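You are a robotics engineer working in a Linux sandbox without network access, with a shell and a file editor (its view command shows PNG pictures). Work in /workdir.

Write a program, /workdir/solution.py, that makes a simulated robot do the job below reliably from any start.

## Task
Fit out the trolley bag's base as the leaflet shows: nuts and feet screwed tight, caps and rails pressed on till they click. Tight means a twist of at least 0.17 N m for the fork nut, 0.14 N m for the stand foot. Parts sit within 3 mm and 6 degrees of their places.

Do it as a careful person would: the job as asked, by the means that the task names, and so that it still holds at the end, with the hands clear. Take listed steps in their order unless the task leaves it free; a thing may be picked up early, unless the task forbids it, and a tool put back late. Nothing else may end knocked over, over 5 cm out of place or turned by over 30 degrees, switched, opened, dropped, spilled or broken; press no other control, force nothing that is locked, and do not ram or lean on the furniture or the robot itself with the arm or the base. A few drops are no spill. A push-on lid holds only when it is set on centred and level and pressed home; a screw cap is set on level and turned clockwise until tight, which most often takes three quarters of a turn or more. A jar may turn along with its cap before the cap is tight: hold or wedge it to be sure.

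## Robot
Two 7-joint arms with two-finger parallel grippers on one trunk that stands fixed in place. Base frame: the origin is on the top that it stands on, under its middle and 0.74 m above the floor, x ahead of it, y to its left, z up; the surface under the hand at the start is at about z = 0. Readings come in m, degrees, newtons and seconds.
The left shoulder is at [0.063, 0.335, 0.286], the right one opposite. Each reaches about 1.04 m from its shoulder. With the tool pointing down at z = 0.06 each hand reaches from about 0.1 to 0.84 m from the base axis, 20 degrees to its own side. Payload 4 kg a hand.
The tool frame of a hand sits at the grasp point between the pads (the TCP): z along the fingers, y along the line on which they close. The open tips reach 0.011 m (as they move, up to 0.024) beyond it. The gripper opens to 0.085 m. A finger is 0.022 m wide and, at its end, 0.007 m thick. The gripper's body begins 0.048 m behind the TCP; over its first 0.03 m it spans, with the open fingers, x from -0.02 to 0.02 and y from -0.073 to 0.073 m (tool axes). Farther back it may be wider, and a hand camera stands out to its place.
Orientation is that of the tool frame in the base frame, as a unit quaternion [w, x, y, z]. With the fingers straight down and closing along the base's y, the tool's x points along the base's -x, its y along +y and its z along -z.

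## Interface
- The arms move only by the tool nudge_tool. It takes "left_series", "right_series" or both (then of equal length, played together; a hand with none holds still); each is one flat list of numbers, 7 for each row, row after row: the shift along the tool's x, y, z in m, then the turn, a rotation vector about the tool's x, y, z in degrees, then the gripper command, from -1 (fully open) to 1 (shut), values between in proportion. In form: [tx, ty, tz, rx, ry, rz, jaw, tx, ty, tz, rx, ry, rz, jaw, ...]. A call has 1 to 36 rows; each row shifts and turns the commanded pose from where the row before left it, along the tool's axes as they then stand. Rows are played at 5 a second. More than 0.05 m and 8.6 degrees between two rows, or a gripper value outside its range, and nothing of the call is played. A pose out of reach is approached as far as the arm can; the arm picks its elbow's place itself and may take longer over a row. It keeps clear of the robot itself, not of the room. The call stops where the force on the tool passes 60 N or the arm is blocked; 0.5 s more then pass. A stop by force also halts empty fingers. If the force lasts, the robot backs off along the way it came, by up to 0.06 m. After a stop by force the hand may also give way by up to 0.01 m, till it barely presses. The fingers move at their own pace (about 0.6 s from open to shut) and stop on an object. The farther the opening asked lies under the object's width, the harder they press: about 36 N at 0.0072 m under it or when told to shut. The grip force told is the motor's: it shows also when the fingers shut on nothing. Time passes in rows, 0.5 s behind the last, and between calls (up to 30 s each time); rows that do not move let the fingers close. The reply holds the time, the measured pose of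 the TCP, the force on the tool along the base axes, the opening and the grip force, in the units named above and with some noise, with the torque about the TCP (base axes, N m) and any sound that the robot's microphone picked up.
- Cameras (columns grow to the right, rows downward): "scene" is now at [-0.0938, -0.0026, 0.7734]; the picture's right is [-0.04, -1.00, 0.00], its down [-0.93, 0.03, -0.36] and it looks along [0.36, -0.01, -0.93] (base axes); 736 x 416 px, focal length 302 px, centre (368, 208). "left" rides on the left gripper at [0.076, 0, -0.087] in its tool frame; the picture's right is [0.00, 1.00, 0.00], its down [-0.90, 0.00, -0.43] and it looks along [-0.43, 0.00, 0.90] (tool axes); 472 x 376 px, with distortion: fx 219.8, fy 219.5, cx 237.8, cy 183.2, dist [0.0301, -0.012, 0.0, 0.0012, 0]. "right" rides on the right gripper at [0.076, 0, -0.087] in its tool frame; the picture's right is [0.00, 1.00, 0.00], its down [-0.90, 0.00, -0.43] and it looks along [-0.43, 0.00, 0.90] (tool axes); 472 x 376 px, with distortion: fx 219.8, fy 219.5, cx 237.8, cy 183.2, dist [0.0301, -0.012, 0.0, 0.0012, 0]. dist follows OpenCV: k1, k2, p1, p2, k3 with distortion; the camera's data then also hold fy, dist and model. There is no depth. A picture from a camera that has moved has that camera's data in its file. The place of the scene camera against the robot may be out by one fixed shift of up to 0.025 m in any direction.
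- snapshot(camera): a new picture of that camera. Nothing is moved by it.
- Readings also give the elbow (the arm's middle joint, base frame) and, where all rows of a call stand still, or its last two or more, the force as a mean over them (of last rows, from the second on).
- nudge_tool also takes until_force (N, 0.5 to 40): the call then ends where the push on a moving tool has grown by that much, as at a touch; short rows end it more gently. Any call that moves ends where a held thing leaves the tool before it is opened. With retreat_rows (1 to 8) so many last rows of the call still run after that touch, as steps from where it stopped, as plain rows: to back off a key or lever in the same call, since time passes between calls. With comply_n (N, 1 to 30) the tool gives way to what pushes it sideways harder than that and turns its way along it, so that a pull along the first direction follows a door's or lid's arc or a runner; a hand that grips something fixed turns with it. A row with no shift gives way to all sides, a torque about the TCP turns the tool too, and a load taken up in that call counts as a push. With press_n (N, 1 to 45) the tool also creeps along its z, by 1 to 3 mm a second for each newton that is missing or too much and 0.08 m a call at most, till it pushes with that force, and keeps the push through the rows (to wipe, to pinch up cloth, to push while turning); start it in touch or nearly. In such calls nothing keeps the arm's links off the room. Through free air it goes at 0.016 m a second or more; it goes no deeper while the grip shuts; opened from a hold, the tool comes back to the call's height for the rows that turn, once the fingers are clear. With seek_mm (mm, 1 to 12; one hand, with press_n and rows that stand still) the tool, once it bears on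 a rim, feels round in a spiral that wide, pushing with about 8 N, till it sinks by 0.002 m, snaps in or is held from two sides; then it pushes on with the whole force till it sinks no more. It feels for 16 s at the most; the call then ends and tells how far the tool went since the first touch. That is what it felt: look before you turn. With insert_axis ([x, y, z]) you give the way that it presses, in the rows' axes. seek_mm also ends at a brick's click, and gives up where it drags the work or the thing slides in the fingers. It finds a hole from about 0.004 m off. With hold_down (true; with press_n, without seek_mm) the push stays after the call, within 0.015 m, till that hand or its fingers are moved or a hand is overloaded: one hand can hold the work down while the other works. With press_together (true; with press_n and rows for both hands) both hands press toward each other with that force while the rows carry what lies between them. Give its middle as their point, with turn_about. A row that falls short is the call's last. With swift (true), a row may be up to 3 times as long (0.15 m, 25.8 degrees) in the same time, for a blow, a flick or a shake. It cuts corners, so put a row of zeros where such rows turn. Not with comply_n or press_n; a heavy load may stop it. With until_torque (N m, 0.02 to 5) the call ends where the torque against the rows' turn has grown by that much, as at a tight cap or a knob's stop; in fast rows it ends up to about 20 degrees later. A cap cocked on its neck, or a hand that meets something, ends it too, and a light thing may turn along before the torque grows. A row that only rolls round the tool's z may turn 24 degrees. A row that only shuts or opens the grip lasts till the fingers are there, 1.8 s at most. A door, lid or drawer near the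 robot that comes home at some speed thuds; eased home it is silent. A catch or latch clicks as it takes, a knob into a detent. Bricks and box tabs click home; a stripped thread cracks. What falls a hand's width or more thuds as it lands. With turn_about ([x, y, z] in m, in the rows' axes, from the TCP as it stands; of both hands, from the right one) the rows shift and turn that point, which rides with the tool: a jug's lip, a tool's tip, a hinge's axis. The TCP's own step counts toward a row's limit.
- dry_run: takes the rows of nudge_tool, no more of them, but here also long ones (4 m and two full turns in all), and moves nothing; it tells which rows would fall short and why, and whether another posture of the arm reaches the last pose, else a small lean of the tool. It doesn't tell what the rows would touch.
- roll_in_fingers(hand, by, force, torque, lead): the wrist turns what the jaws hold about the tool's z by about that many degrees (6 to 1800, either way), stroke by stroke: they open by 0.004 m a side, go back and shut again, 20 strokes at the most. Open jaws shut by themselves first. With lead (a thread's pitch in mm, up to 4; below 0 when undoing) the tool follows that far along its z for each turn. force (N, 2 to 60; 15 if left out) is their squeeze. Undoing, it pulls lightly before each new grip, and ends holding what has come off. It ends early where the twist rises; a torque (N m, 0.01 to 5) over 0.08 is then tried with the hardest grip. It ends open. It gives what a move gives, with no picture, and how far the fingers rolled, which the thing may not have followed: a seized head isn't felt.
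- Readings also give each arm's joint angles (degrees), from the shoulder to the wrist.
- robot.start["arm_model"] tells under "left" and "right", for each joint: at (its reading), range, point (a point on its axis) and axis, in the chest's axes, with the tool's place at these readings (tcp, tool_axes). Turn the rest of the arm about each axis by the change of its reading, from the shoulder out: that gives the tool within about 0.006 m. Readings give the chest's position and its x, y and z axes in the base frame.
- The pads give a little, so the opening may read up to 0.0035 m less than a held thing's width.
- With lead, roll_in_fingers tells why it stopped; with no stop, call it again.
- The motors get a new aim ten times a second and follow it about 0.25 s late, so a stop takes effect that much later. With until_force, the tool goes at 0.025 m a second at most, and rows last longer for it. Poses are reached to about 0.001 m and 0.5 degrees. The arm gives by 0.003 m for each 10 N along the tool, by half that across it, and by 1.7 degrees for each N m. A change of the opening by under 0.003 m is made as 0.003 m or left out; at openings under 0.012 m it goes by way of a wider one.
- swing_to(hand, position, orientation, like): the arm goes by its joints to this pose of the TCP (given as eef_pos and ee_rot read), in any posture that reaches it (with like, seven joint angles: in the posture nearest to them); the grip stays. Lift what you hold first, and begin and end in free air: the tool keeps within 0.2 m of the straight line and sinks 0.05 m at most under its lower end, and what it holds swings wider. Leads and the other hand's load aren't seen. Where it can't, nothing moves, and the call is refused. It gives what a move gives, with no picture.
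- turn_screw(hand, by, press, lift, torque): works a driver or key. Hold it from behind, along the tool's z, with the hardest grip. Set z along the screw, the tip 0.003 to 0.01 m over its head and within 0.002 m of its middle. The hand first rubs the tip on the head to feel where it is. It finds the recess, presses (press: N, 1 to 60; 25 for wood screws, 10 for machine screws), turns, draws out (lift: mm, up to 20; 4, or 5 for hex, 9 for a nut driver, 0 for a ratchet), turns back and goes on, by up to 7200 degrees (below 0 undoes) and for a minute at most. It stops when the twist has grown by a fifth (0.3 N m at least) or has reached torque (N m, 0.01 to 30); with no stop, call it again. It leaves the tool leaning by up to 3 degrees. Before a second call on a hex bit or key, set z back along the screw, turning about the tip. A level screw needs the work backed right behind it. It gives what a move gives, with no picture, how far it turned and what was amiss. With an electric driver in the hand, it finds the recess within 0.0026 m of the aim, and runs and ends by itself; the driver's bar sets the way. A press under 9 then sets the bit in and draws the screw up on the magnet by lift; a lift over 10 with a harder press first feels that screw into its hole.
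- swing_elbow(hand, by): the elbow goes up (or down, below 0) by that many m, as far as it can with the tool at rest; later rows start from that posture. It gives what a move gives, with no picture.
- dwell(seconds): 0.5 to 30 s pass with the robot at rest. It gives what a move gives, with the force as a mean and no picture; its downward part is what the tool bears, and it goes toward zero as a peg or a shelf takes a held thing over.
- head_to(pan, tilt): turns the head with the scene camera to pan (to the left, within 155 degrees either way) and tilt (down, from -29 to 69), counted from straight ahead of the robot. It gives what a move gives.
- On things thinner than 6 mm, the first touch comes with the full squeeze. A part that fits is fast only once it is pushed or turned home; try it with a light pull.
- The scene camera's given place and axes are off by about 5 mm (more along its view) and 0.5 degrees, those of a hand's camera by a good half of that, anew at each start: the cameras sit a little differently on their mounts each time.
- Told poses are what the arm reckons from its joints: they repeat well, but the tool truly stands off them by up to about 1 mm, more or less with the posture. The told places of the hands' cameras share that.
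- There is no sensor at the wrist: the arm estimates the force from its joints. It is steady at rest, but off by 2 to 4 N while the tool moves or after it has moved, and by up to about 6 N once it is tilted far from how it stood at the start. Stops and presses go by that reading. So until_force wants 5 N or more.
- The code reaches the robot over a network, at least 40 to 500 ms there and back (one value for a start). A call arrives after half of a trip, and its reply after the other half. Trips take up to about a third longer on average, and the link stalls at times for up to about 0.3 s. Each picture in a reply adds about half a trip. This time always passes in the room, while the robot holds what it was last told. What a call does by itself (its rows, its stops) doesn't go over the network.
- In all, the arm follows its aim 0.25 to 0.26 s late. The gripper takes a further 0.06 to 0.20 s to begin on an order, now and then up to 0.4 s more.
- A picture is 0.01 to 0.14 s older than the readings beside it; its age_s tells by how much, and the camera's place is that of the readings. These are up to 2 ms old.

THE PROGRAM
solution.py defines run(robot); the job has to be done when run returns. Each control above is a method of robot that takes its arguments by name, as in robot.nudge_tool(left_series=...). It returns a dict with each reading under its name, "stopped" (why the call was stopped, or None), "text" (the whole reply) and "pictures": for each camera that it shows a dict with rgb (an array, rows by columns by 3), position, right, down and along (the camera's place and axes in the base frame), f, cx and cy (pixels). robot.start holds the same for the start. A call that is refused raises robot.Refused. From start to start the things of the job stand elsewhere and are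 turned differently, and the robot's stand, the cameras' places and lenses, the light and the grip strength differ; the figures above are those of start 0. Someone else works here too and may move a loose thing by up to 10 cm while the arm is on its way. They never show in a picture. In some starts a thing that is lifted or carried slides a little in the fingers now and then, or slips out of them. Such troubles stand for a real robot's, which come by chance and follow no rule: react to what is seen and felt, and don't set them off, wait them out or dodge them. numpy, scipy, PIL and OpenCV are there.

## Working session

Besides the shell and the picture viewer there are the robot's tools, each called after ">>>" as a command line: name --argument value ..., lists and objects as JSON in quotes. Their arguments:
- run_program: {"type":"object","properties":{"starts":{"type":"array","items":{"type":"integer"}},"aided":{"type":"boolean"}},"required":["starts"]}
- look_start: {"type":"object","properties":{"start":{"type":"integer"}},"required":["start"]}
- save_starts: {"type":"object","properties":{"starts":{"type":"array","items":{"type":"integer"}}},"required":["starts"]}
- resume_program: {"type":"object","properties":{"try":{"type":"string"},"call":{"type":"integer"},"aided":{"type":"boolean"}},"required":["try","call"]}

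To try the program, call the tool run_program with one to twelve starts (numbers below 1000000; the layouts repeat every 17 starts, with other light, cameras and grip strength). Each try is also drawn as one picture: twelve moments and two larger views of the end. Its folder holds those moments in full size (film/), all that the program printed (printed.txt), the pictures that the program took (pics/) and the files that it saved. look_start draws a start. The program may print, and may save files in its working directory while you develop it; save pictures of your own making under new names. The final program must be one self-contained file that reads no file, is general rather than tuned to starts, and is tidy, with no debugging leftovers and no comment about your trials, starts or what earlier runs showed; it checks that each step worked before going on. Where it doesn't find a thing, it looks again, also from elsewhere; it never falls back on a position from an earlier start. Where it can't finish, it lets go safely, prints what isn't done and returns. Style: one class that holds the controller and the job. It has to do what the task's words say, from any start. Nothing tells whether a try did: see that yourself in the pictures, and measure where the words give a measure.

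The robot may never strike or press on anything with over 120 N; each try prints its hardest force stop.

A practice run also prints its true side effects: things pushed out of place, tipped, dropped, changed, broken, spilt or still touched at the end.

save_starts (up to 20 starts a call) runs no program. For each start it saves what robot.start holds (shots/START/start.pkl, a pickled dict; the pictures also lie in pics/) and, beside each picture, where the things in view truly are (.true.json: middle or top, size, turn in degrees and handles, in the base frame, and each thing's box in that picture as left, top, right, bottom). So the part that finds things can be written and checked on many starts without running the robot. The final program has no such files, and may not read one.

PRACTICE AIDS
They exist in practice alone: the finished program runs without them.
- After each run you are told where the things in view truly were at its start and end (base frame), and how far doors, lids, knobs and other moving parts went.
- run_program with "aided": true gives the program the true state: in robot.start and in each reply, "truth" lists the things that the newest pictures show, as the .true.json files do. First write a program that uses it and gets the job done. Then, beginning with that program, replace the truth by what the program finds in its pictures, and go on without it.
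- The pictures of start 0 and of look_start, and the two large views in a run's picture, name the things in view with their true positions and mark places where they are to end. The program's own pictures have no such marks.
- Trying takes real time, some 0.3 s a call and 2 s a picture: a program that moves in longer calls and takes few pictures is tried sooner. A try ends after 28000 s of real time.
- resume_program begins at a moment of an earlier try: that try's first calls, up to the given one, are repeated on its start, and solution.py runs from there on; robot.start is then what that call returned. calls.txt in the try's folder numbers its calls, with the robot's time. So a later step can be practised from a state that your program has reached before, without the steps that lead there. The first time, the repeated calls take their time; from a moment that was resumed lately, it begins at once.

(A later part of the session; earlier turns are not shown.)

```bash
cd /workdir && cat src/h_see.py
```

```text
    # ------------------------------------------------------------ taking pictures

    def shoot(self, camera):
        picture = self.call("snapshot", camera=camera)["pictures"][camera]
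        view = make_view({**picture, "position": picture["position"] + self.offsets.get(camera, 0 * Z)}, self.mounts[camera])
        view.tool = self.tool(camera) if camera in HANDS else None
        view.hands = [(hand_model(round(self.width(hand) / MM)).shape, self.tool(hand)) for hand in HANDS]
        if self.held:
            view.hands.append((self.held.kind.shape, self.tool(self.held.hand) @ self.held.in_hand))
        view.links = MAST + [link for hand in HANDS for link in self.links(hand, self.joints(hand))[:5 - (hand == camera)]]
        return view

    def look(self, camera):
        view = self.shoot(camera)
        read_colours(view, self.pan)
        return view

    def in_sight(self, hand, joints, target):
        """Whether the robot itself leaves the hand's camera a free line to the target."""
        line = np.linspace((forward(self.arms[hand], joints)[0] @ CAMERA)[:3, 3], target, 20)
        return all(along_segment(a, b, line).min() > radius - 0.005
                   for a, b, radius in MAST + self.resting[other_hand(hand)] + self.links(hand, joints)[:3])

    def look_at(self, hands, target, distance, options):
        """Looks at the target from the easiest of the options, (cost, yaw, pitch); returns the view, or None."""
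        best, sight_line = None, CAMERA[:3, :3] @ unit((0, -0.33, 1))
        for (cost, yaw, pitch), hand in itertools.product(sorted(options), hands):
            cost += 3 * (other_hand(hand) not in self.parked)
            tool = pose_of(target) @ pointing_down(yaw, pitch) @ pose_of(-distance * sight_line - CAMERA[:3, 3])
            if (best and cost > best[0]) or not self.hand_has_room(tool, OPEN, self.obstacles(), 0.03):
                continue
            reach = self.posture(hand, tool, OPEN, self.joints(hand))
            cost += reach.cost + reach.cramped if reach else np.inf
            if (cost < (best[0] if best else np.inf) and self.in_sight(hand, reach.joints, target)
                    and self.posture(hand, self.raised(hand, tool), OPEN, reach.joints, 60)):
                best = cost, hand, tool, reach.joints
        if not best:
            return None
        _, hand, tool, joints = best
        if self.jaws[hand] < OPEN:
            self.lift(hand)
            self.grip(hand, OPEN)
        try:
            self.travel(hand, tool, joints)
        except Stuck:
            return None
        return self.look(hand)

    def overlook(self, hand, pose, like):
        """Looks at where the hand is to go, from higher up and, if there is room, from the side."""
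        vantages = [self.raised(hand, pose @ shift(y=sideways)) for sideways in (0.05, -0.05)]
        vantages.sort(key=lambda vantage: apart(vantage, self.tool(hand))[0])
        roomy = [vantage for vantage in vantages if (reach := self.posture(hand, vantage, OPEN, like, 70)) and reach.cramped < 2]
        self.travel(hand, roomy[0] if roomy else self.raised(hand, pose), like)
        return self.look(hand)

    def descend(self, hand, pose):
        """Moves over the pose and down to it."""
        above = self.raised(hand, pose)
        if apart(above, pose)[0] > 0.02:
            self.slide(hand, above)
        self.slide(hand, pose, 0.018)
        if not self.is_at(hand, pose, 0.01):
            raise Stuck(f"the {hand} hand doesn't get down to its work")

    # ------------------------------------------------------------ finding the pan

    def find_pan(self):
        """Finds the pan roughly with the scene camera, turning the head if need be."""
        pan, tilt = self.state["head pan, tilt"]
        for turned in (0, 20, -20):
            if turned:
                self.call("head_to", pan=pan + turned, tilt=tilt)
            pose = spot_pan(self.shoot("scene"))
            if pose is not None:
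                self.pan = pose
                return
        raise Stuck("the pan is not in sight")

    def calibrate(self, hand):
        """Finds the pan and how the hand's camera sits, from views all round; returns the pan's pose and the views."""
        side, facing = SIDES[hand], heading(self.pan[:3, 3] - self.arms[hand].shoulder)
        close = [self.look_at([hand], self.pan[:3, 3], 0.24, [
            (abs(more) / 15 + abs(steeper) / 10, facing + side * yaw + more, pitch + steeper)
            for more in range(-45, 46, 15) for steeper in (0, -10, 10)]) for yaw, pitch in ((-60, 0), (-150, 15), (-240, -10))]
        wide = [self.look_at([hand], carry(self.pan, (x, side * y, -0.027)), 0.33, [
            (abs(pitch - 10) / 15, yaw, pitch) for yaw in range(0, 360, 30) for pitch in (-20, -5, 10, 25)])
            for x, y in ((0.1, 0.32), (-0.15, 0.2))]
        close, views = [view for view in close if view], [view for view in close + wide if view]
        if len(close) < 2:
            raise Stuck(f"the {hand} hand gets no view of the pan")
        belief, camera = (self.pan, stiffness((30, 30, 0.2, 0.05, 0.05, 5))), stiffness((2.5, 2.5, 5, 0.3, 0.3, 0.3))
        for view in views:
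            view.matter = redness(view)
        fit = refine(PAN, self.pan, close, (30, 20, 12, 6), belief, camera=camera)
        for view in views:
            view.pose = view.told @ fit.mount
        fit = refine(PAN, fit.pose, views, (8, 4, 3, 2), belief, camera=camera)
        for view in views:
            view.matter = 1 - view.matter
        fit = refine(FITTED_PAN, fit.pose, views, (3, 2, 2), belief, camera=camera)
        if fit.share < 0.4:
            raise Stuck(f"the {hand} hand's camera doesn't make out the pan")
        self.mounts[hand] = fit.mount
        return fit.pose, views

    def survey(self):
        """Finds the pan and the parts that lie in plain view."""
        for hand in HANDS:
            self.park(hand)
        self.find_pan()
        scene, pans, views = self.look("scene"), [], []
        for hand in HANDS:
            pan, seen = self.calibrate(hand)
            self.pan, pans, views = levelled(pan), pans + [pan], views + seen
        self.pan = levelled(np.mean(pans, axis=0))
        fixed, camera = (self.pan, stiffness([0.01] * 6)), stiffness((15, 15, 15, 0.5, 0.5, 0.5))
        scene.matter = redness(scene)
        refine(PAN, self.pan, [scene], (16, 8, 4, 2), fixed, camera=camera)
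        scene.matter = None
        self.mounts["scene"] = refine(make_shape(PAN.pieces + BOARD.pieces, spacing=5), self.pan, [scene], (4, 2, 2), fixed,
                                      camera=camera).mount
        for view in (*views, scene):
            read_colours(view, self.pan)
        self.study([*views, scene])

    def sight_pan(self, slot, views):
        """The pan's pose as these views of a slot show it."""
        near = tuple(other for other in self.slots
                     if other.done and other is not slot and apart(other.pose, slot.pose)[0] < 0.1)
        others = [(part.kind.shape, part.pose) for part in self.parts] + [
            (other.kind.shape, self.pan @ other.pose) for other in self.slots if other.filled and other not in near]
        red = [Bag(**{**vars(view), "matter": redness(view)}) for view in views]
        fit = max((refine(assembly(near), self.pan, red, reaches, (self.pan, stiffness((3, 3, 0.6, 0.1, 0.1, 1))), others)
                   for reaches in ((3, 2, 2), (12, 6, 3, 2))), key=lambda fit: fit.share - apart(fit.pose, self.pan)[0] / 0.1)
        self.log("  pan share", fit.share, fit.length)  #D
        if fit.share < 0.35:
            self.find_pan()
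            raise Stuck("the pan isn't where it was")
        self.pan = levelled(fit.pose)
        if slot.kind in (WHEEL, PIN, AXLE_CAP):
            belief = fit.pose, stiffness((0.5, 0.5, 0.3, 0.05, 0.05, 0.2))
            plain = [Bag(**{**vars(view), "matter": None}) for view in views]
            fit = refine(assembly(tuple(slot.hosts), False), fit.pose, plain, (3, 2), belief, others)
        return fit.pose

    def standoff(self, slot, pan, views):
        """How far the views show the slot's part to stand out of its seat; None if it isn't there."""
        seat, way = pan @ slot.pose, pan[:3, :3] @ slot.way
        others = [(other.kind.shape, pan @ other.pose) for other in self.slots if other.filled and other is not slot]
        hold, plain = stiffness((0.6, 0.6, 0.6, 1, 1, 1)), [Bag(**{**vars(view), "matter": None}) for view in views]
        fits = [refine(slot.kind.shape, start, plain, (2, 2), (start, hold), others)
                for start in (moved(seat, -way * out) for out in np.arange(0, 15, 2) * MM)]
        self.log("  standoff", np.array([fit.share for fit in fits]), fits[0].length)  #D
        best = max(fits, key=lambda fit: fit.share + 0.15 * (fit is fits[0]))
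        return (seat[:3, 3] - best.pose[:3, 3]) @ way if best.share > 0.3 else None

    def sight_held(self, view, grounded=False):
        """Finds anew how the part lies between the fingers.

        One picture doesn't tell its depth: a part on the ground is sought sideways, and a carried one downwards.
        """
        held = self.held
        riding = [Bag(**{**vars(view), "pose": inverse(view.tool) @ view.pose, "blind": None, "matter": None})]
        fingers = [(hand_model(round(self.width(held.hand) / MM)).shape, np.eye(4))]
        axes = aligning(Z, unit(-view.tool[2, :3] * (1, 0, 1) + 1e-6 * Z)) @ turn(Y, 90 * grounded)
        hold, pivot = stiffness((0.08, 0.1, 0.5, 0.1, 0.4, 0.1), axes), carry(held.in_hand, held.kind.shape.middle) * Z
        best = None
        for slid, tipped in itertools.product((0, 3, -3, 6), (0, 4, -4, 9, -9)):
            start = pose_of(pivot + axes[:3, 2] * slid * MM) @ turn(Y, tipped) @ pose_of(-pivot) @ held.in_hand
            fit = refine(held.kind.shape, start, riding, (3, 2, 2), (start, hold), fingers, swell=0.5)
            distance, angle = apart(fit.pose, held.in_hand)
            fit.merit = fit.share - 0.018 * (distance / MM + angle)
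            best = max(best or fit, fit, key=lambda fit: fit.merit)
            if best.merit > 0.75:
                break
        self.log("  held share", best.share, best.length)  #D
        if best.share > 0.4:
            held.in_hand = best.pose

    # ------------------------------------------------------------ finding the parts

    def lacking(self, kind):
        return (kind.count - sum(part.kind is kind for part in self.parts)
                - sum(slot.kind is kind and slot.filled for slot in self.slots))

    def showing(self, views, points, but=None):
        """The finest views that show most of the points, weighed for what lies there, and what may hide it."""
        middle, things = points.mean(0), self.things(but)
        others = [(PAN, self.pan)] + [(shape, pose) for shape, pose in things
                                      if np.linalg.norm(carry(pose, shape.middle) - middle) < 0.15]
        views = sorted((view for view in views if visible(view, points, others).mean() > 0.55),
                       key=lambda view: pixel_size(view, middle))[:3]
        views = [view for view in views if pixel_size(view, middle) < 2.2 * pixel_size(views[0], middle)]
        for view in views:
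            weigh(view, things)
        return views, others

    def recognise(self, views, place, reach, kinds=KINDS):
        """Adds the part that lies near the place, if there is one."""
        views, others = self.showing(views, place + 0.01 * np.array([0 * X, X, -X, Y, -Y]))
        kinds = [kind for kind in kinds if any(slot.kind is kind and not slot.filled for slot in self.slots)]
        fits = identify(views, place, self.pan, others, kinds, reach) if views and kinds else []
        part = max(fits, key=lambda fit: fit.score * (1 if self.lacking(fit.kind) > 0 else 0.85), default=None)
        if part and plausible(part) and any(stands_out(part, view) for view in views):
            part.grain, part.visited = pixel_size(views[0], place), False
            self.parts.append(part)

    def recheck(self, part, views, closely):
        """Sees whether the part still lies as known, and learns more of it from finer views."""
        middle = carry(part.pose, part.kind.shape.middle)
        shown, others = self.showing(views, carry(part.pose, part.kind.skin[::3]), part)
        if not shown:
            return
        grain = pixel_size(shown[0], middle)
        if not closely or grain > 0.7 * part.grain:
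            if part.cradle is None:
                fit = examine(part.kind, part.pose, shown, self.pan, others, part.rest, slack=0.005)
            else:
                fit = examine_cradle(part.kind, part.cradle, shown, self.pan, others)
            if plausible(fit) and fit.share > min(0.55, part.share - 0.15) and grain < 1.2 * part.grain:
                vars(part).update(vars(fit))
                return
            if grain >= 1.2 * part.grain and fit.cover > 0:
                return
        self.parts.remove(part)
        self.recognise(views, middle, 0.016)

    def study(self, views, closely=False):
        """Brings what is known of the loose parts up to date."""
        for part in list(self.parts):
            self.recheck(part, views, closely)
        for kind, pose in CRADLES:
            place = carry(self.pan @ pose, kind.shape.middle)
            if self.lacking(kind) > 0 and all(np.linalg.norm(carry(part.pose, part.kind.shape.middle) - place) > 0.02
                                              for part in self.parts):
                self.recognise(views, place, 0.004, [kind])
        tried = []
        for view in views:
            while True:
                weigh(view, self.things())
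                places = [place for place in blobs(view, self.pan) if all(np.linalg.norm(place - old) > 0.015 for old in tried)]
                if not places:
                    break
                tried.append(places[0])
                self.recognise(views, places[0], 0.036)
        cells = self.cells()
        for view in views:
            seen = visible(view, cells, [(PAN, self.pan)] + self.things())
            missed = ramp(np.linalg.norm(cells - view.pose[:3, 3], axis=1) / view.focal[0], 0.8 * MM, 4.5 * MM).clip(0.05)
            self.unseen *= np.where(seen, missed, 1).reshape(self.unseen.shape)

    def cells(self):
        cells = carry(self.pan, CELLS.reshape(-1, 3))
        return np.c_[cells[:, :2], ground_under(self.pan, cells) + 0.01]

    def suspect(self, place):
        """Notes that a part may now lie anywhere, most likely near the place."""
        distance = np.linalg.norm((self.cells() - place)[:, :2], axis=1).reshape(self.unseen.shape)
        self.unseen += 0.2 + 3 / (1 + (distance / 0.1) ** 2)

    def forget(self, kind):
        """Forgets the parts of the kind, and all doubtful ones, so that they are sought anew."""
        for part in [part for part in self.parts if part.kind is kind or part.share < 0.6]:
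            self.parts.remove(part)
            self.suspect(part.pose[:3, 3])

    def search(self, kind, least):
        """Looks about, at least so often, till all the parts of the kind are known: at doubtful parts and unseen places."""
        for turn_number in range(14):
            if self.lacking(kind) <= 0 and turn_number >= least:
                return
            if turn_number % 5 == 0:
                self.study([self.look("scene")])
                continue
            cells = self.cells()
            likely = np.clip(1 - np.linalg.norm(np.maximum(np.abs(CELLS - (-0.03, 0, 0)) - (0.24, 0.46, 0), 0), axis=2) / 0.2, 0.1, 1)
            chances = cv2.GaussianBlur(self.unseen * likely, (0, 0), 2).ravel()
            leads = [(chances.max(), cells[chances.argmax()], None)]
            leads += [(2 if self.lacking(part.kind) < 0 else 0.1 * (part.grain > MM), carry(part.pose, part.kind.shape.middle), part)
                      for part in self.parts if not part.visited]
            _, place, part = max(leads, key=lambda lead: lead[0])
            if part:
                part.visited = True
            else:
                self.unseen *= np.where(np.linalg.norm(cells - place, axis=1) < 0.06, 0.4, 1).reshape(self.unseen.shape)
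            view = self.look_at(HANDS, place, 0.2 if part else 0.26, [
                (abs(pitch) / 12, yaw, pitch) for yaw in range(0, 360, 30) for pitch in (-35, -15, 0, 20)])
            if view:
                self.study([view], closely=True)
```

```bash
cd /workdir && cat src/j_fit.py src/z_run.py; cat dev/dbg.py dev/full.py
```

```text
    # ------------------------------------------------------------ taking and setting down

    def take(self, slot, plan):
        """Looks closely at the part and grips it; returns the plan as it then stands, or None if that came to nothing."""
        hand, near, wide = plan.pick.hand, plan.pick.tool @ shift(z=-APPROACH), max(0.05, plan.pick.opening)
        self.failures.append(plan.pick.tool)
        self.lift(hand)
        self.grip(hand, wide if self.hand_has_room(near, wide, self.obstacles(), 0.005) else plan.pick.opening)
        views = [self.overlook(hand, near, plan.pick.joints)]
        self.study(views)
        if plan.part not in self.parts or not self.hand_has_room(near, self.jaws[hand], self.obstacles(), MM):
            return None
        self.descend(hand, near)
        self.study(views + [self.look(hand)], closely=True)
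        plan = self.plan(slot, plan)
        if not plan:
            return None
        self.slide(hand, plan.pick.tool @ shift(z=-APPROACH), opening=plan.pick.opening)
        if self.reach_in(hand, plan.pick.tool):
            missed = (inverse(self.aims[hand]) @ plan.pick.tool)[:3, 3] * (1, 0, 1)
            self.grip(hand, 0)
            if -0.0045 < self.width(hand) - plan.grasp.width < 0.003:
                self.parts.remove(plan.part)
                self.held = Bag(kind=slot.kind, hand=hand, width=plan.grasp.width, in_hand=pose_of(missed) @ inverse(plan.grasp.pose))
                self.lift(hand)
                self.failures.pop()
                return plan
        plan.part.grain = np.inf
        self.let_go(hand, plan.pick.opening)
        return None

    def reach_in(self, hand, tool):
        """Feels its way to the pose; returns whether it got there."""
        return any(self.feel(hand, tool) < 1.5 * MM for _ in range(2))

    def let_go(self, hand, opening):
        self.held = None
        self.grip(hand, opening)
        self.slide(hand, self.aims[hand] @ shift(z=-APPROACH), 0.015)

    def grasp_held(self):
        return Bag(pose=inverse(self.held.in_hand), width=self.held.width)

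    def set_down(self, rests):
        """Sets the held part down in a free place, on the first of the rests that allows it."""
        held, hand = self.held, self.held.hand
        self.lift(hand)
        for rest in rests:
            stage = self.staging(held.kind, hand, self.grasp_held(), rest, start=self.joints(hand))
            if stage:
                self.travel(hand, self.raised(hand, stage.tool), stage.joints)
                self.sight_held(self.look(hand))
                self.descend(hand, moved(stage.tool, Z * 0.025))
                any(self.feel(hand, stage.tool) < 2 * MM for _ in range(2))
                return self.leave(rest, stage.opening)
        raise Stuck(f"there is no room to set down the {held.kind.name}")

    def leave(self, rest, opening):
        """Lets go of the held part where it is."""
        held = self.held
        pose = settled(held.kind, rest, self.tool(held.hand) @ held.in_hand, self.pan)
        self.parts.append(Bag(kind=held.kind, pose=pose, rest=rest, cradle=None, share=1, grain=np.inf, visited=False))
        self.suspect(pose[:3, 3])
        self.let_go(held.hand, opening)

    # ------------------------------------------------------------ fitting

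    def aim(self, slot, views):
        """The tool's pose that puts the held part into the slot, as these views show the slot."""
        held, pan = self.held, self.sight_pan(slot, views)
        tools = (levelled(pan) if slot.way[2] == 0 else pan) @ slot.pose @ held.kind.twins @ inverse(held.in_hand)
        return min(tools, key=lambda tool: apart(tool, self.tool(held.hand))[1])

    def gauge(self, tool):
        """Touches the held part down on the pan, with the tool turned so, to learn just how it lies between the fingers."""
        held, hand = self.held, self.held.hand
        load = carry(held.in_hand, held.kind.skin)
        for place in sorted(carry(self.pan, GAUGE_PLACES), key=lambda place: np.linalg.norm(place - tool[:3, 3])):
            probe = pose_of(place - Z * (load @ tool[2, :3]).min(), tool[:3, :3])
            if (self.has_room(carry(probe, self.outline(hand)), self.things() + [(STUDS, self.pan)], 0.004)
                    and self.posture(hand, probe, held.width, self.joints(hand), 60)):
                break
        else:
            return
        self.descend(hand, moved(probe, Z * 0.01))
        if self.feel(hand, moved(probe, -Z * 0.005), 0.002) > MM:
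            self.note_touchdown()
            self.sight_held(self.look(hand), grounded=True)
            self.note_touchdown()
        self.lift(hand)

    def note_touchdown(self):
        tool = self.tool(self.held.hand)
        pose = tool @ self.held.in_hand
        self.held.in_hand = inverse(tool) @ moved(pose, Z * (PAN_TOP - carry(pose, self.held.kind.shape.corners)[:, 2].min()))

    def line_up(self, slot, views):
        """Brings the held part before the slot and looks at both; returns the tool's pose for the part's place."""
        hand, level = self.held.hand, slot.way[2] == 0
        if level:
            self.lift(hand)
            self.gauge(self.aim(slot, views))
        if level or len(views) == 1:
            self.descend(hand, moved(self.before(slot, self.aim(slot, views)), -self.way(slot) * 0.003))
        views[1:] = [self.look(hand)]
        if not level:
            self.sight_held(views[1])
        return self.aim(slot, views)

    def mount(self, slot):
        """Brings the held part into the slot, trying round about where it doesn't go in at once, and makes it fast."""
        hand = self.held.hand
        place = self.placing(slot, hand, self.grasp_held(), self.joints(hand), lean_limit=3)
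        if not place:
            raise Stuck(f"the {slot.kind.name} can't be brought to its place as it is held")
        self.failures.append(place.tool)
        views = [self.overlook(hand, self.before(slot, place.tool), place.joints)]
        self.sight_held(views[0])
        spiral = SPIRAL * STRIDES.get(slot.kind, (0.8, 0.8))
        for offsets in spiral[:, None] if slot.kind is AXLE_CAP else (spiral[:4], spiral):
            aim = self.line_up(slot, views)
            self.log("aim", aim[:3, 3] * 1000)  #D
            for offset in offsets:
                goal = moved(aim, offset @ [np.cross(aim[:3, 1], self.way(slot)), aim[:3, 1]])
                self.slide(hand, self.before(slot, goal), 0.01)
                if self.drive_home(slot, hand, goal, views):
                    self.failures.pop()
                    return self.finish(slot, hand, place.opening)
                self.slide(hand, self.before(slot, goal), 0.01)
            if slot.kind is AXLE_CAP:
                self.push_pin_back(slot, hand, aim)
        raise Stuck(f"the {slot.kind.name} doesn't go into its place")

    def drive_home(self, slot, hand, goal, views):
        """Pushes the held part in along its way; returns whether it has caught on."""
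        clicks = self.clicks
        short = self.feel(hand, moved(goal, self.way(slot) * 0.002), 0.003) - 0.002
        self.log("short", short)  #D
        if short > slot.caught:
            return False
        if slot.kind in (RAIL, HANDLE_CAP):
            for force in (13, 19, 27):
                if self.clicks == clicks:
                    self.press(hand, force)
            return self.clicks > clicks
        if slot.kind is AXLE_CAP:
            pin = slot.hosts[0]
            pushed_out = self.standoff(pin, self.sight_pan(pin, views), [self.look(hand)])
            self.log("pushed", pushed_out)  #D
            pin.done = pushed_out is not None and pushed_out < 0.0058
            return pin.done
        return True

    def push_pin_back(self, slot, hand, goal):
        """Pushes the axle pin, which the held cap has driven out, home again with the cap's back."""
        outside = moved(goal, self.way(slot) * 0.098)
        if not (self.has_room(carry(outside, self.outline(hand)), self.obstacles(), 0.004)
                and self.posture(hand, outside, self.held.width, self.joints(hand), 60)):
            raise Stuck("the axle cap has driven the pin out")
        self.lift(hand)
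        self.descend(hand, outside)
        self.feel(hand, moved(goal, self.way(slot) * 0.065), 0.004)
        self.slide(hand, outside)
        slot.hosts[0].done = True

    def screw(self, slot, hand):
        """Turns the part till it is tight; returns whether it got so."""
        self.held = None
        for _ in range(5):
            reply = self.call("roll_in_fingers", hand=hand, by=1080, force=15, torque=TIGHT[slot.kind], lead=1.0)
            self.aims[hand] = self.tool(hand)
            if reply["stopped"]:
                return "twist" in reply["stopped"]
        return False

    def come_to(self, slot, accesses):
        """Takes the best of the accesses to a mounted part, as far as a close look; returns it with the pan's pose and the views."""
        accesses = [access for access in accesses if access]
        if not accesses:
            raise Stuck(f"no hand gets at the {slot.kind.name}")
        access = min(accesses, key=lambda access: access.cost + 3 * (other_hand(access.hand) not in self.parked))
        hand, on_pan = access.hand, inverse(self.pan) @ access.tool
        self.lift(hand)
        self.grip(hand, access.opening)
        views = [self.overlook(hand, access.tool @ shift(z=-APPROACH), access.joints)]
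        self.descend(hand, self.sight_pan(slot, views) @ on_pan @ shift(z=-APPROACH))
        views.append(self.look(hand))
        pan = self.sight_pan(slot, views)
        access.tool = pan @ on_pan
        return access, pan, views

    def squeeze(self, slot):
        """Snaps the axle cap on by pinching it against the pin's head; the opening tells whether it is on."""
        axle = self.pan @ shift(0.062, slot.side * 0.106, 0.035)
        options = [(abs(pitch) / 8, axle @ pointing_down(yaw, pitch) @ shift(z=-0.01)) for yaw in (0, 180) for pitch in (0, 20, -20)]
        access, _, _ = self.come_to(slot, [self.access(hand, options, 0.078, self.obstacles(), start=self.joints(hand))
                                           for hand in HANDS])
        hand, clicks = access.hand, self.clicks
        self.slide(hand, access.tool @ shift(z=-APPROACH))
        if self.reach_in(hand, access.tool):
            for opening in (0.072, 0.061, 0.055):
                if self.clicks == clicks:
                    self.grip(hand, opening)
        span = self.width(hand)
        slot.done = self.clicks > clicks or abs(span - 0.0688) < 0.001
        self.log("confirm", span, slot.done)  #D
        self.let_go(hand, OPEN)
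        if span < 0.066:
            self.miss(slot, [self.look(hand)])

    def finish(self, slot, hand, opening):
        """Makes the part fast where it needs more than a push, lets go and sees that it sits in its place."""
        slot.filled = True
        fast = self.screw(slot, hand) if slot.kind in TIGHT else True
        self.let_go(hand, opening)
        if slot.kind is AXLE_CAP:
            self.squeeze(slot)
        else:
            self.confirm(slot, hand, fast)

    def confirm(self, slot, hand, fast):
        views = [self.look(hand)]
        gap = self.standoff(slot, self.sight_pan(slot, views), views)
        self.log("confirm", gap, fast)  #D
        slot.done = fast and gap is not None and gap < 0.004
        if gap is None:
            self.miss(slot, views)

    def miss(self, slot, views):
        """Notes that the slot's part isn't in it after all, and looks for it."""
        slot.filled = slot.done = False
        self.suspect(carry(self.pan, slot.pose[:3, 3]))
        self.study(views)

    def refit(self, slot):
        """Takes hold of a part that is in its slot but not home, and drives it home."""
        if slot.kind is AXLE_CAP:
            return self.squeeze(slot)
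        grasps = [grasp for grasp in slot.kind.grasps if grasp.cost == 0]
        access, pan, views = self.come_to(slot, [self.placing(slot, hand, grasp, self.joints(hand))
                                                 for hand in HANDS for grasp in grasps])
        hand, gap = access.hand, self.standoff(slot, pan, views)
        if gap is None:
            return self.miss(slot, views)
        tool = moved(access.tool, -self.way(slot) * gap)
        self.slide(hand, tool @ shift(z=-APPROACH))
        if self.reach_in(hand, tool):
            self.grip(hand, 0)
            if self.drive_home(slot, hand, access.tool, views) or gap < MM:
                return self.finish(slot, hand, access.opening)
        self.let_go(hand, access.opening)

    # ------------------------------------------------------------ the job

    def attempt(self, slot):
        if slot.filled:
            return self.refit(slot)
        self.search(slot.kind, 5 * (slot.tries % 4 == 0))
        plan = self.plan(slot)
        if not plan:
            known = any(part.kind is slot.kind for part in self.parts)
            self.forget(slot.kind)
            raise Stuck(f"no {slot.kind.name} can be taken" if known else f"no {slot.kind.name} is to be found")
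        plan = self.take(slot, plan)
        if plan and plan.rest is None:
            self.mount(slot)
        elif plan:
            self.set_down([plan.rest])

    def make_safe(self):
        """Sets down what is held and draws the hands back from the work."""
        with contextlib.suppress(Stuck):
            if self.held:
                self.set_down(self.held.kind.rests)
        with contextlib.suppress(Stuck):
            if held := self.held:
                tool = self.tool(held.hand)
                self.feel(held.hand, moved(tool, -Z * carry(tool, self.outline(held.hand))[:, 2].min()))
                self.leave(held.kind.rests[0], min(OPEN, held.width + 0.012))
        for hand in HANDS:
            with contextlib.suppress(Stuck):
                if not self.held and self.tool(hand)[2, 3] < TRAVEL_HEIGHT:
                    self.let_go(hand, min(OPEN, self.width(hand) + 0.008))

    def next_slot(self):
        return next((slot for slot in self.slots if not slot.done and slot.tries < 20 and all(host.done for host in slot.hosts)), None)

    def run(self):
        troubles = {}
        try:
            self.survey()
            while slot := self.next_slot():
                slot.tries += 1
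                try:
                    self.attempt(slot)
                except Stuck as trouble:
                    self.log("trouble", trouble)  #D
                    troubles[slot] = trouble
                    self.make_safe()
        except Stuck as trouble:
            print("Stopped:", trouble)
        for hand in HANDS:
            with contextlib.suppress(Stuck):
                self.park(hand)
        for slot in self.slots:
            if not slot.done:
                side = "" if slot.kind.count == 1 else " on the left" if slot.side > 0 else " on the right"
                print(f"Not done: the {slot.kind.name}{side}; {troubles.get(slot, 'it is not fast in its place')}.")
        if all(slot.done for slot in self.slots):
            print("All parts are fitted.")


def run(robot):
    Fitter(robot).run()


# ================================================================ debugging layer
import pickle, time, traceback, sys, os
np.set_printoptions(precision=2, suppress=True, linewidth=200)
cv2.setNumThreads(1)
NAME = {k.name: k for k in KINDS}; NAME['trolley wheel'] = WHEEL
def mm(v): return (np.asarray(v) * 1000).round(1)
def mid(p): return carry(p.pose, p.kind.shape.middle)
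def desc(p): return f"{p.kind.name}{(mid(p)*1000).round().astype(int)}z{p.pose[2,2]:.2f} s{getattr(p,'score',0):.0f} e{p.share:.2f} g{p.grain*1000:.1f}"
def sname(s): return s.kind.name + ' ' + 'LR'[s.side < 0]
class Pick(pickle.Pickler):
    def persistent_id(s, o):
        if isinstance(o, Bag):
            for k in KINDS:
                if o is k: return ('kind', k.name)
            return ('bag', id(o), vars(o)) if False else None
        return None
    def reducer_override(s, o):
        if isinstance(o, Bag): return dict, (), None, None, iter([('__bag__', 1)] + list(vars(o).items()))
        return NotImplemented
class Unpick(pickle.Unpickler):
    def persistent_load(s, pid): return NAME[pid[1]]
def rebag(o, memo):
    if id(o) in memo: return memo[id(o)]
    if isinstance(o, dict):
        if '__bag__' in o:
            b = memo[id(o)] = Bag()
            for k, v in o.items():
                if k != '__bag__': setattr(b, k, rebag(v, memo))
            return b
        return {k: rebag(v, memo) for k, v in o.items()}
    if isinstance(o, list): return [rebag(v, memo) for v in o]
    return o
def load_state(path): return rebag(Unpick(open(path, 'rb')).load(), {})
class Dbg(Fitter):
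    SKIP = ('robot', 'out', 'tape', 'truth', 'quiet')
    def __init__(s, robot, state=None, quiet=False):
        s.quiet = quiet; s.out = sys.stdout if quiet else open('log.txt', 'w', buffering=1); s.tape = None if quiet else open('tape.pkl', 'wb'); s.truth = []
        if state:
            vars(s).update(load_state(state)); s.robot = robot
            s.state.update({k: v for k, v in robot.start.items() if k != 'pictures'})
            s.survey = lambda: None
            if not hasattr(s, 'aims'): s.aims = {h: s.tool(h) for h in HANDS}
        else:
            s.n = 0; super().__init__(robot)
            if s.tape: pickle.dump(robot.start, open('start.pkl', 'wb'))
    def dump(s):
        if s.quiet: return
        d = {k: v for k, v in vars(s).items() if k not in s.SKIP and not callable(v)}
        d['state'] = {k: v for k, v in s.state.items() if k != 'pictures'}
        Pick(open(f'state_{s.n}.pkl', 'wb')).dump(d)
    def log(s, *a): print(f"   [{s.n}]", *[f'{x:.4f}' if isinstance(x, float) else x for x in a], file=s.out)
    def call(s, control, **a):
        robot = s.robot
        class Tap:
            Refused = robot.Refused
            def __getattr__(_, name):
                def go(**k):
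                    t0 = s.state['time_s']
                    try: r = getattr(robot, name)(**k)
                    except robot.Refused as e:
                        s.log('REFUSED', name, str(e)[:200])
                        if s.tape: pickle.dump((s.n, name, k, str(e)), s.tape); s.tape.flush()
                        raise
                    s.n += 1; s.note(name, k, r, t0); return r
                return go
        s.robot = Tap()
        try: return super().call(control, **a)
        finally: s.robot = robot
    def note(s, name, k, r, t0):
        if s.tape:
            pics = {c: {**p, 'rgb': cv2.imencode('.png', np.asarray(p['rgb']))[1]} for c, p in r.get('pictures', {}).items()}
            pickle.dump((s.n, name, k, {**r, 'pictures': pics}), s.tape); s.tape.flush()
        if 'truth' in r: s.truth = r['truth']
        h = k.get('hand') or ('left' if 'left_series' in k else 'right' if 'right_series' in k else None)
        extra = {a: b for a, b in k.items() if a not in ('hand', 'left_series', 'right_series', 'position', 'orientation', 'like')}
        line = f"{s.n} t{r.get('time_s', 0):.0f} {name} {extra or ''}"
        if h and h + '_eef_pos' in r:
            T = pose_of(r[h + '_eef_pos'], Rotation.from_quat(np.roll(r[h + '_ee_rot'], -1)).as_matrix())
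            line += f" {h[0]}{mm(T[:3,3])} l{lean_of(T):.0f} y{heading(T[:3,1]):.0f} w{r[h+'_gripper_width']*1000:.1f} F{np.round(r[h+'_force']).astype(int)}"
            if name == 'swing_to': line += f" dq{np.abs(np.array(r[h+'_joint angles'])-s.joints(h)).max():.0f} off{np.abs(np.array(r[h+'_joint angles'])-k['like']).max():.0f}"
        if s.held and 'truth' in r and h == s.held.hand and h + '_eef_pos' in r:
            c = [t for t in s.truth if NAME.get(t['name']) is s.held.kind]; p = carry(T @ s.held.in_hand, s.held.kind.shape.middle)
            if c: t = min(c, key=lambda t: np.linalg.norm(t['centre'] - p)); line += f" H{mm((t['centre'] - p) @ T[:3,:3])}t{t['tilt']}"
        line += ''.join(' ' + l.upper() for l in r.get('text', '').split('\n') if l.startswith('heard'))
        if r.get('stopped'): line += ' STOP ' + r['stopped'].replace('the force on the tool changed by as much as was asked', 'touch')[:170]
        if name == 'roll_in_fingers': line += ' // ' + ' '.join(l for l in r['text'].split('\n') if 'roll' in l)[:200]
        print(line, file=s.out)
    def true_near(s, kind, p):
        c = [t for t in s.truth if NAME.get(t['name']) is kind]
        if not c: return ''
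        t = min(c, key=lambda t: np.linalg.norm(t['centre'] - p))
        return f"true-est {mm(t['centre'] - p)} yaw{t['yaw']} tilt{t['tilt']}"
    def survey(s):
        super().survey(); s.log('PAN', mm(s.pan[:3, 3]), heading(s.pan[:3, 0]), 'cpu', time.process_time())
        for p in s.parts: s.log('  part', desc(p))
    def attempt(s, slot):
        slot.tries -= 1; s.dump(); slot.tries += 1
        print(f"=== [{s.n}] t{s.state['time_s']:.0f} cpu{time.process_time():.0f} {sname(slot)} try {slot.tries}", file=s.out)
        super().attempt(slot)
    def plan(s, slot, earlier=None):
        p = super().plan(slot, earlier)
        s.log('again' if earlier else 'plan', p and f"{p.pick.hand} {desc(p.part)} cost{p.cost:.1f} lean{lean_of(p.pick.tool):.0f} w{p.grasp.width*1000:.0f} open{p.pick.opening*1000:.0f} rest {p.rest}")
        return p
    def study(s, views, closely=False):
        old = list(s.parts); super().study(views, closely)
        for p in old:
            if p not in s.parts: s.log('  -', desc(p))
        for p in s.parts:
            if p not in old and old: s.log('  +', desc(p), s.true_near(p.kind, mid(p)))
    def take(s, slot, plan):
        ok = super().take(slot, plan); s.log('take', bool(ok)); return ok
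    def sight_held(s, view, grounded=False):
        h = s.held; old = h.in_hand; super().sight_held(view, grounded); p = h.in_hand
        s.log('  held' if apart(old, p)[0] < .002 and apart(old, p)[1] < 2.5 else '  SLID', mm(twist_between(old, p)[:3]), np.degrees(twist_between(old, p)[3:]), s.true_near(h.kind, carry(s.tool(h.hand) @ p, h.kind.shape.middle)))
    def sight_pan(s, slot, views):
        old = s.pan; p = super().sight_pan(slot, views)
        s.log('  pan', mm(p[:3, 3]), np.degrees(rotation_vector(p))); return p
    def confirm(s, slot, *a):
        super().confirm(slot, *a); s.log('DONE' if slot.done else 'NOT DONE', sname(slot), s.true_near(slot.kind, carry(s.pan @ slot.pose, slot.kind.shape.middle)))
def guarded(f, job):
    try: job()
    except Exception: f.log(traceback.format_exc()); print(traceback.format_exc()[-120:])
    f.log('END cpu', time.process_time()); print(f"t{f.state['time_s']:.0f} cpu{time.process_time():.0f}")
class Run(Dbg):
    def next_slot(s):
        if os.path.exists('/workdir/stop') or s.state['time_s'] > LIMIT: return None
        for x in s.slots:
            if x.tries >= TRIES: x.tries = 99
        return super().next_slot()
LIMIT, TRIES = 3300, 10
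def run(robot):
    f = Run(robot); import builtins; P = builtins.print; globals()['print'] = lambda *a, **k: P(*a, **{'file': f.out, **k})
    guarded(f, f.run); P(''.join('+' if x.done else '-' for x in f.slots), round(f.state['time_s']))
```

```bash
cd /workdir && cat dev/q7.py; tail -n 8 v/a.txt v/b.txt; cat dev/replay.py; cat ed.py; cat lg.sh; ls runs 2>/dev/null | tail -15; ls
```

```text
exec(open('/workdir/dev/replay.py').read())
import io,re as _re
class Cap(Dbg):
    def sight_held(s,view,grounded=False):
        h=s.held; old=h.in_hand; line=[]
        if h.kind in (NUT,RAIL,HANDLE_CAP,FOOT,AXLE_CAP) and not grounded:
            t=min([t for t in s.truth if NAME.get(t['name']) is h.kind],key=lambda t:np.linalg.norm(t['centre']-s.tool(h.hand)[:3,3]),default=None)
            m=h.kind.shape.middle
            for a in (0,180,90,-90)[:4 if h.kind is RAIL else 2]:
                h.in_hand=old@pose_of(m)@turn(X,a)@pose_of(-m); got=[]; s.log=lambda *x:got.append(x); Fitter.sight_held(s,view); del s.log
                line.append(f'{got[0][1]:.2f}/{got[0][2]:.0f}')
            tilt=np.degrees(np.arccos((s.tool(h.hand)@old)[2,2].clip(-1,1)))
            print(RUN[4:],s.n,h.kind.name,'WRONG' if t and abs(t['tilt']-tilt)>40 else 'ok',*line,flush=True)
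        h.in_hand=old; Fitter.sight_held(s,view,grounded)
for RUN in sys.argv[1:]:
    T=tape(RUN); L=open(f'/workdir/runs/{RUN}/log.txt').read(); S=states(RUN)
    for m in _re.finditer(r'=== \[(\d+)\].* (fork nut|skid rail|handle cap|stand foot) . try((?:\n[^=].*)*)',L):
        g=_re.search(r'again (\w+) .* w(\d+) ',m[3]); hs=_re.findall(r'\[(\d+)\]\s+(?:held|SLID) \[',m[3])
        if not g or not hs: continue
        f=replay(RUN,int(m[1]),cls=Cap); f.out=io.StringIO(); kind=NAME[m[2]]
        n0=int(_re.search(r'\[(\d+)\] take True',m[3])[1]); nn=int(_re.search(r'\[(\d+)\] again',m[3])[1])
        slot=next(s for s in f.slots if s.kind is kind and not s.done)
        snaps=[e[0] for e in T if e[1]=='snapshot' and int(m[1])<e[0]<=nn]
        d=_re.search(r'again \w+ .*?\[(.*?)\]z(\S+)',m[3]); z=float(d[2])
        if abs(z)<.99: continue
        st={}
        for e in T:
            if e[0]<n0 and not isinstance(e[3],str): st.update(e[3])
        hand=g[1]; f.state.update(st); tool=f.tool(hand); c=np.array([float(x) for x in d[1].split()])/1000
        R_=np.c_[np.cross(unit(tool[:3,1]*(1,1,0)),Z*z),unit(tool[:3,1]*(1,1,0)),Z*z]; local=inverse(tool)@pose_of(c,R_)@pose_of(-kind.shape.middle)
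        local[1,3]-=carry(local,kind.shape.middle)[1]
        f.held=Bag(kind=kind,hand=hand,width=int(g[2])*MM,in_hand=local)
        for n in hs[:2]:
            held=f.held; f.held=None; v=view_at(f,RUN,int(n),look=False,T=T); f.held=held; f.sight_held(v)
==> v/a.txt <==

==> v/b.txt <==
"""exec this: f=replay(run, n) gives a Dbg at state n whose robot answers from the tape."""
import sys,pickle,glob,json,os
src=''.join(open(f).read() for f in sorted(glob.glob('/workdir/src/[a-y]_*.py')))+open('/workdir/dev/dbg.py').read()
exec(compile(src,'core','exec'))
from PIL import Image
def tape(run):
    f=open(f'/workdir/runs/{run}/tape.pkl','rb'); out=[]
    try:
        while True: out.append(pickle.load(f))
    except Exception: return out
class End(Exception): pass
class Tape:
    class Refused(Exception): pass
    def __init__(s,run,n,until=None):
        s.t=[e for e in tape(run) if e[0]>n or (e[0]==n and isinstance(e[3],str))]; s.until=until
        s.start={} if n else pickle.load(open(f'/workdir/runs/{run}/start.pkl','rb'))
    def __getattr__(s,name):
        def go(**k):
            if not s.t: raise End('tape ends')
            n,nm,kk,r=s.t.pop(0)
            if s.until and n>s.until: raise End(n)
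            if nm!=name: raise End(f'diverged at {n}: {name} against {nm}')
            if isinstance(r,str): raise s.Refused(r)
            return {**r,'pictures':{c:{**p,'rgb':cv2.imdecode(p['rgb'],-1)} for c,p in r['pictures'].items()}}
        return go
def replay(run,n,until=None,cls=None):
    return (cls or Dbg)(Tape(run,n,until),f'/workdir/runs/{run}/state_{n}.pkl' if n else None,quiet=True)
def states(run): return sorted(int(f.split('_')[-1][:-4]) for f in glob.glob(f'/workdir/runs/{run}/state_*.pkl'))
def view_at(f,run,n,look=True,T=None):
    """The picture of call n as f would take it, with the readings of that moment."""
    T=T or tape(run)
    for m,nm,k,r in T:
        if m<n and not isinstance(r,str): f.state.update(r)
        if m==n and not isinstance(r,str):
            old=f.robot; f.robot=Tape.__new__(Tape); f.robot.t=[(m,nm,k,r)]; f.robot.until=None; f.n=n-1
            v=(f.look if look else f.shoot)(k['camera']); f.robot=old; v.rgb=v.image.astype(np.uint8); return v
def overlay(v,items,scale=4,pad=12,size=None,gamma=0.7,others=(),frame=None):
    E=[seen_edges(s,p,v,others) for s,p in items]
    allp=np.vstack([project(v,carry(p,s.corners)) for s,p in (frame or items)])
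    lo=np.maximum(allp.min(0)-pad,0).astype(int); hi=np.minimum(allp.max(0)+pad,v.image.shape[1::-1]).astype(int)
    if size: scale=size/max(hi-lo)
    crop=(255*(v.image[lo[1]:hi[1],lo[0]:hi[0]]/255.)**gamma).astype(np.uint8)
    im=cv2.resize(crop,None,fx=scale,fy=scale,interpolation=cv2.INTER_CUBIC)
    for k,e in enumerate(E):
        for q,o in zip(e.pixels,e.outline):
            a=(q-lo+0.5)*scale-0.5
            cv2.circle(im,tuple(np.round(a).astype(int)),1,[(0,255,0),(0,255,255),(255,255,0),(255,0,255)][k%4],-1)
    return im
def tile(ims,cols,out='/workdir/v/a.png'):
    w=max(i.shape[1] for i in ims);h=max(i.shape[0] for i in ims)
    M=np.zeros((h*((len(ims)+cols-1)//cols),w*cols,3),np.uint8)
    for k,i in enumerate(ims): M[(k//cols)*h:(k//cols)*h+i.shape[0],(k%cols)*w:(k%cols)*w+i.shape[1]]=i
    Image.fromarray(M).save(out)
def sub(name, *pairs):
    import glob
    p = glob.glob(f'/workdir/src/{name}_*.py')[0] if len(name) == 1 else '/workdir/' + name
    s = open(p).read()
    for a, b in zip(pairs[::2], pairs[1::2]):
        assert s.count(a) == 1, (name, s.count(a), a)
        s = s.replace(a, b)
    open(p, 'w').write(s)
def between(name, start, end, new):
    import glob
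    p = glob.glob(f'/workdir/src/{name}_*.py')[0] if len(name) == 1 else '/workdir/' + name
    s = open(p).read(); assert s.count(start) == 1, (s.count(start), start)
    i = s.index(start); j = s.index(end, i + len(start)) if end else len(s)
    open(p, 'w').write(s[:i] + new + s[j:])
#!/bin/sh
# lg.sh run [from [to]]: the log in short; with a range of calls, in full
if [ -z "$2" ]; then grep -E '===|plan|take F|short|trouble|DONE|HEARD|REFUSED|pushed|SLID|Error|END|STOP [^s]|STOP stopped[^:]*: [^t]' runs/$1/log.txt | sed -E 's/ s[0-9]+ e/ e/; s/^ +//' | cut -c1-${W:-150}
else awk -v a=$2 -v b=${3:-99999} '{n=$0; gsub(/^[ =]*\[?/,"",n); n=n+0; if(n>=a&&n<=b)print}' runs/$1/log.txt | grep -v ' snapshot ' | sed -E 's/nudge_tool//; s/^ +//; s/; the commanded pose.*//; s/stopped in row/row/; s/ \((left|right) hand\)//' | cut -c1-${W:-170}; fi
019_start6
019_start7
019_start9
020_start18
020_start20
020_start21
020_start25
020_start26
020_start27
020_start28
020_start29
020_start30
020_start31
020_start32
020_start33
bad.py
bench.sh
data
dev
ed.py
lay.py
lg.sh
mk.sh
mont.py
ms.py
pics
runs
shots
solution.py
src
src_020
start0
tab.py
v
```

```bash
cd /workdir && export OMP_NUM_THREADS=1 OPENBLAS_NUM_THREADS=1; grep -n 'again' runs/020_start26/log.txt | head -5; timeout 500 python3 dev/q7.py 020_start26 020_start30 2>&1 | tail -30
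```

```text
56:   [31] again right wheel fork[ 439 -231   34]z1.00 s13676 e0.68 g0.8 cost2.2 lean0 w38 open54 rest None
104:   [52] again right wheel fork[437 255  33]z1.00 s12523 e0.70 g0.8 cost3.2 lean1 w34 open50 rest None
152:   [73] again right fork nut[236 209  18]z1.00 s1932 e0.76 g0.8 cost2.2 lean0 w25 open41 rest None
201:   [97] again right fork nut[ 124 -259   13]z0.00 s345 e0.44 g0.8 cost18.4 lean30 w25 open31 rest [-0. -0. -1.]
245:   [123] again right fork nut[476  89  21]z-0.00 s1120 e0.71 g1.1 cost13.5 lean21 w25 open41 rest [-0. -0. -1.]
```

```bash
cd /workdir && export OMP_NUM_THREADS=1 OPENBLAS_NUM_THREADS=1; sed -i 's/ \. try((/ . try \\d+((/' dev/q7.py; (timeout 550 python3 dev/q7.py 020_start26 020_start30 020_start21 > v/a.txt 2>&1 &  timeout 550 python3 dev/q7.py 020_start32 020_start20 020_start29 > v/b.txt 2>&1; wait); cat v/a.txt v/b.txt | cut -c5- | sort -k3,4 -s | awk '{printf "%s | ", $0} NR%2==0{print ""}'
```

```text
t26 79 fork nut ok 0.77/120 0.51/184 | t26 82 fork nut ok 0.76/110 0.49/180 | 
t26 153 fork nut WRONG 0.68/97 0.72/167 | t26 156 fork nut WRONG 0.66/101 0.68/169 | 
t30 78 fork nut ok 0.78/86 0.49/148 | t30 81 fork nut ok 0.82/86 0.52/148 | 
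t30 102 fork nut ok 0.93/86 0.64/135 | t30 120 fork nut ok 0.86/87 0.57/149 | 
t30 123 fork nut ok 0.87/87 0.57/149 | t21 95 fork nut ok 0.77/122 0.46/186 | 
t21 114 fork nut ok 0.76/114 0.48/177 | t21 117 fork nut ok 0.83/116 0.50/177 | 
t21 158 fork nut ok 0.81/120 0.49/185 | t21 161 fork nut ok 0.87/111 0.50/176 | 
t32 80 fork nut ok 0.86/93 0.52/154 | t32 83 fork nut ok 0.84/98 0.50/156 | 
t20 80 fork nut ok 0.76/114 0.45/175 | t20 83 fork nut ok 0.79/114 0.47/175 | 
t20 120 fork nut ok 0.84/89 0.51/149 | t20 144 fork nut ok 0.80/94 0.45/156 | 
t20 147 fork nut ok 0.90/94 0.53/156 | t29 105 fork nut ok 0.84/120 0.54/185 | 
t29 108 fork nut ok 0.87/118 0.54/183 | t29 144 fork nut ok 0.66/87 0.53/109 | 
t29 182 fork nut ok 0.83/121 0.50/186 | t29 185 fork nut ok 0.75/119 0.46/183 | 
t30 726 handle cap ok 0.74/95 0.63/109 | t30 729 handle cap ok 0.76/95 0.64/109 | 
t30 748 handle cap ok 0.69/86 0.59/97 | t30 766 handle cap ok 0.76/94 0.62/108 | 
t30 769 handle cap ok 0.71/95 0.59/108 | t21 576 handle cap ok 0.58/89 0.48/102 | 
t21 594 handle cap ok 0.54/92 0.39/107 | t21 597 handle cap ok 0.48/92 0.45/104 | 
t21 617 handle cap ok 0.68/99 0.49/113 | t21 620 handle cap ok 0.69/98 0.54/113 | 
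t20 674 handle cap ok 0.67/75 0.51/90 | t20 677 handle cap ok 0.56/75 0.48/89 | 
t20 697 handle cap ok 0.68/82 0.62/93 | t20 717 handle cap ok 0.72/98 0.57/112 | 
t20 720 handle cap ok 0.60/97 0.56/111 | t29 615 handle cap ok 0.56/94 0.45/107 | 
t29 618 handle cap ok 0.55/94 0.45/107 | t29 638 handle cap ok 0.69/96 0.57/111 | 
t29 656 handle cap ok 0.69/96 0.56/111 | t29 659 handle cap ok 0.75/97 0.55/109 | 
t30 368 skid rail ok 0.69/206 0.45/200 0.55/186 0.49/186 | t30 371 skid rail ok 0.75/206 0.49/201 0.54/186 0.53/186 | 
t30 391 skid rail WRONG 0.45/169 0.46/163 0.63/176 0.44/162 | t30 394 skid rail WRONG 0.41/170 0.35/169 0.63/161 0.35/165 | 
t30 465 skid rail WRONG 0.44/189 0.39/179 0.71/171 0.43/171 | t30 468 skid rail WRONG 0.44/188 0.45/181 0.73/170 0.41/170 | 
t30 578 skid rail WRONG 0.44/193 0.49/179 0.46/174 0.74/171 | t30 581 skid rail WRONG 0.47/194 0.48/183 0.48/174 0.74/174 | 
t21 507 skid rail ok 0.65/222 0.44/215 0.43/200 0.44/200 | t21 510 skid rail ok 0.69/222 0.55/205 0.45/201 0.46/202 | 
t21 531 skid rail ok 0.66/224 0.59/206 0.42/201 0.46/201 | t21 534 skid rail ok 0.55/209 0.32/218 0.30/203 0.35/203 | 
t20 500 skid rail ok 0.54/210 0.35/204 0.41/189 0.37/190 | t20 503 skid rail ok 0.63/210 0.52/197 0.46/191 0.45/191 | 
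t29 505 skid rail ok 0.76/220 0.50/214 0.52/198 0.56/196 | t29 508 skid rail ok 0.72/220 0.44/217 0.50/200 0.53/196 | 
t29 570 skid rail ok 0.78/216 0.47/211 0.53/196 0.53/196 | t29 573 skid rail ok 0.78/215 0.52/209 0.56/195 0.53/195 | 
t26 457 stand foot ok 0.48/223 0.36/204 | t26 460 stand foot ok 0.59/225 0.39/207 | 
t26 480 stand foot ok 0.62/216 0.35/200 | t26 483 stand foot ok 0.71/216 0.37/206 | 
t30 306 stand foot ok 0.56/208 0.38/188 | t30 309 stand foot ok 0.58/209 0.36/191 | 
t30 328 stand foot ok 0.65/203 0.28/167 | t30 346 stand foot ok 0.58/207 0.39/188 | 
t30 349 stand foot ok 0.62/206 0.33/187 | t21 443 stand foot ok 0.67/210 0.31/189 | 
t21 446 stand foot ok 0.65/211 0.29/193 | t21 466 stand foot ok 0.54/220 0.27/202 | 
t21 484 stand foot ok 0.67/213 0.32/192 | t21 487 stand foot ok 0.65/212 0.28/194 | 
t20 331 stand foot ok 0.63/224 0.41/209 | t20 334 stand foot ok 0.69/225 0.35/211 | 
t20 477 stand foot ok 0.61/214 0.35/194 | t20 480 stand foot ok 0.64/214 0.30/193 | 
t29 377 stand foot ok 0.82/222 0.35/209 | t29 396 stand foot ok 0.69/214 0.33/200 | 
t29 399 stand foot ok 0.63/216 0.29/205 | t29 464 stand foot ok 0.68/195 0.47/186 | 
t29 482 stand foot ok 0.59/213 0.33/195 | t29 485 stand foot ok 0.65/215 0.29/200 | 
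```

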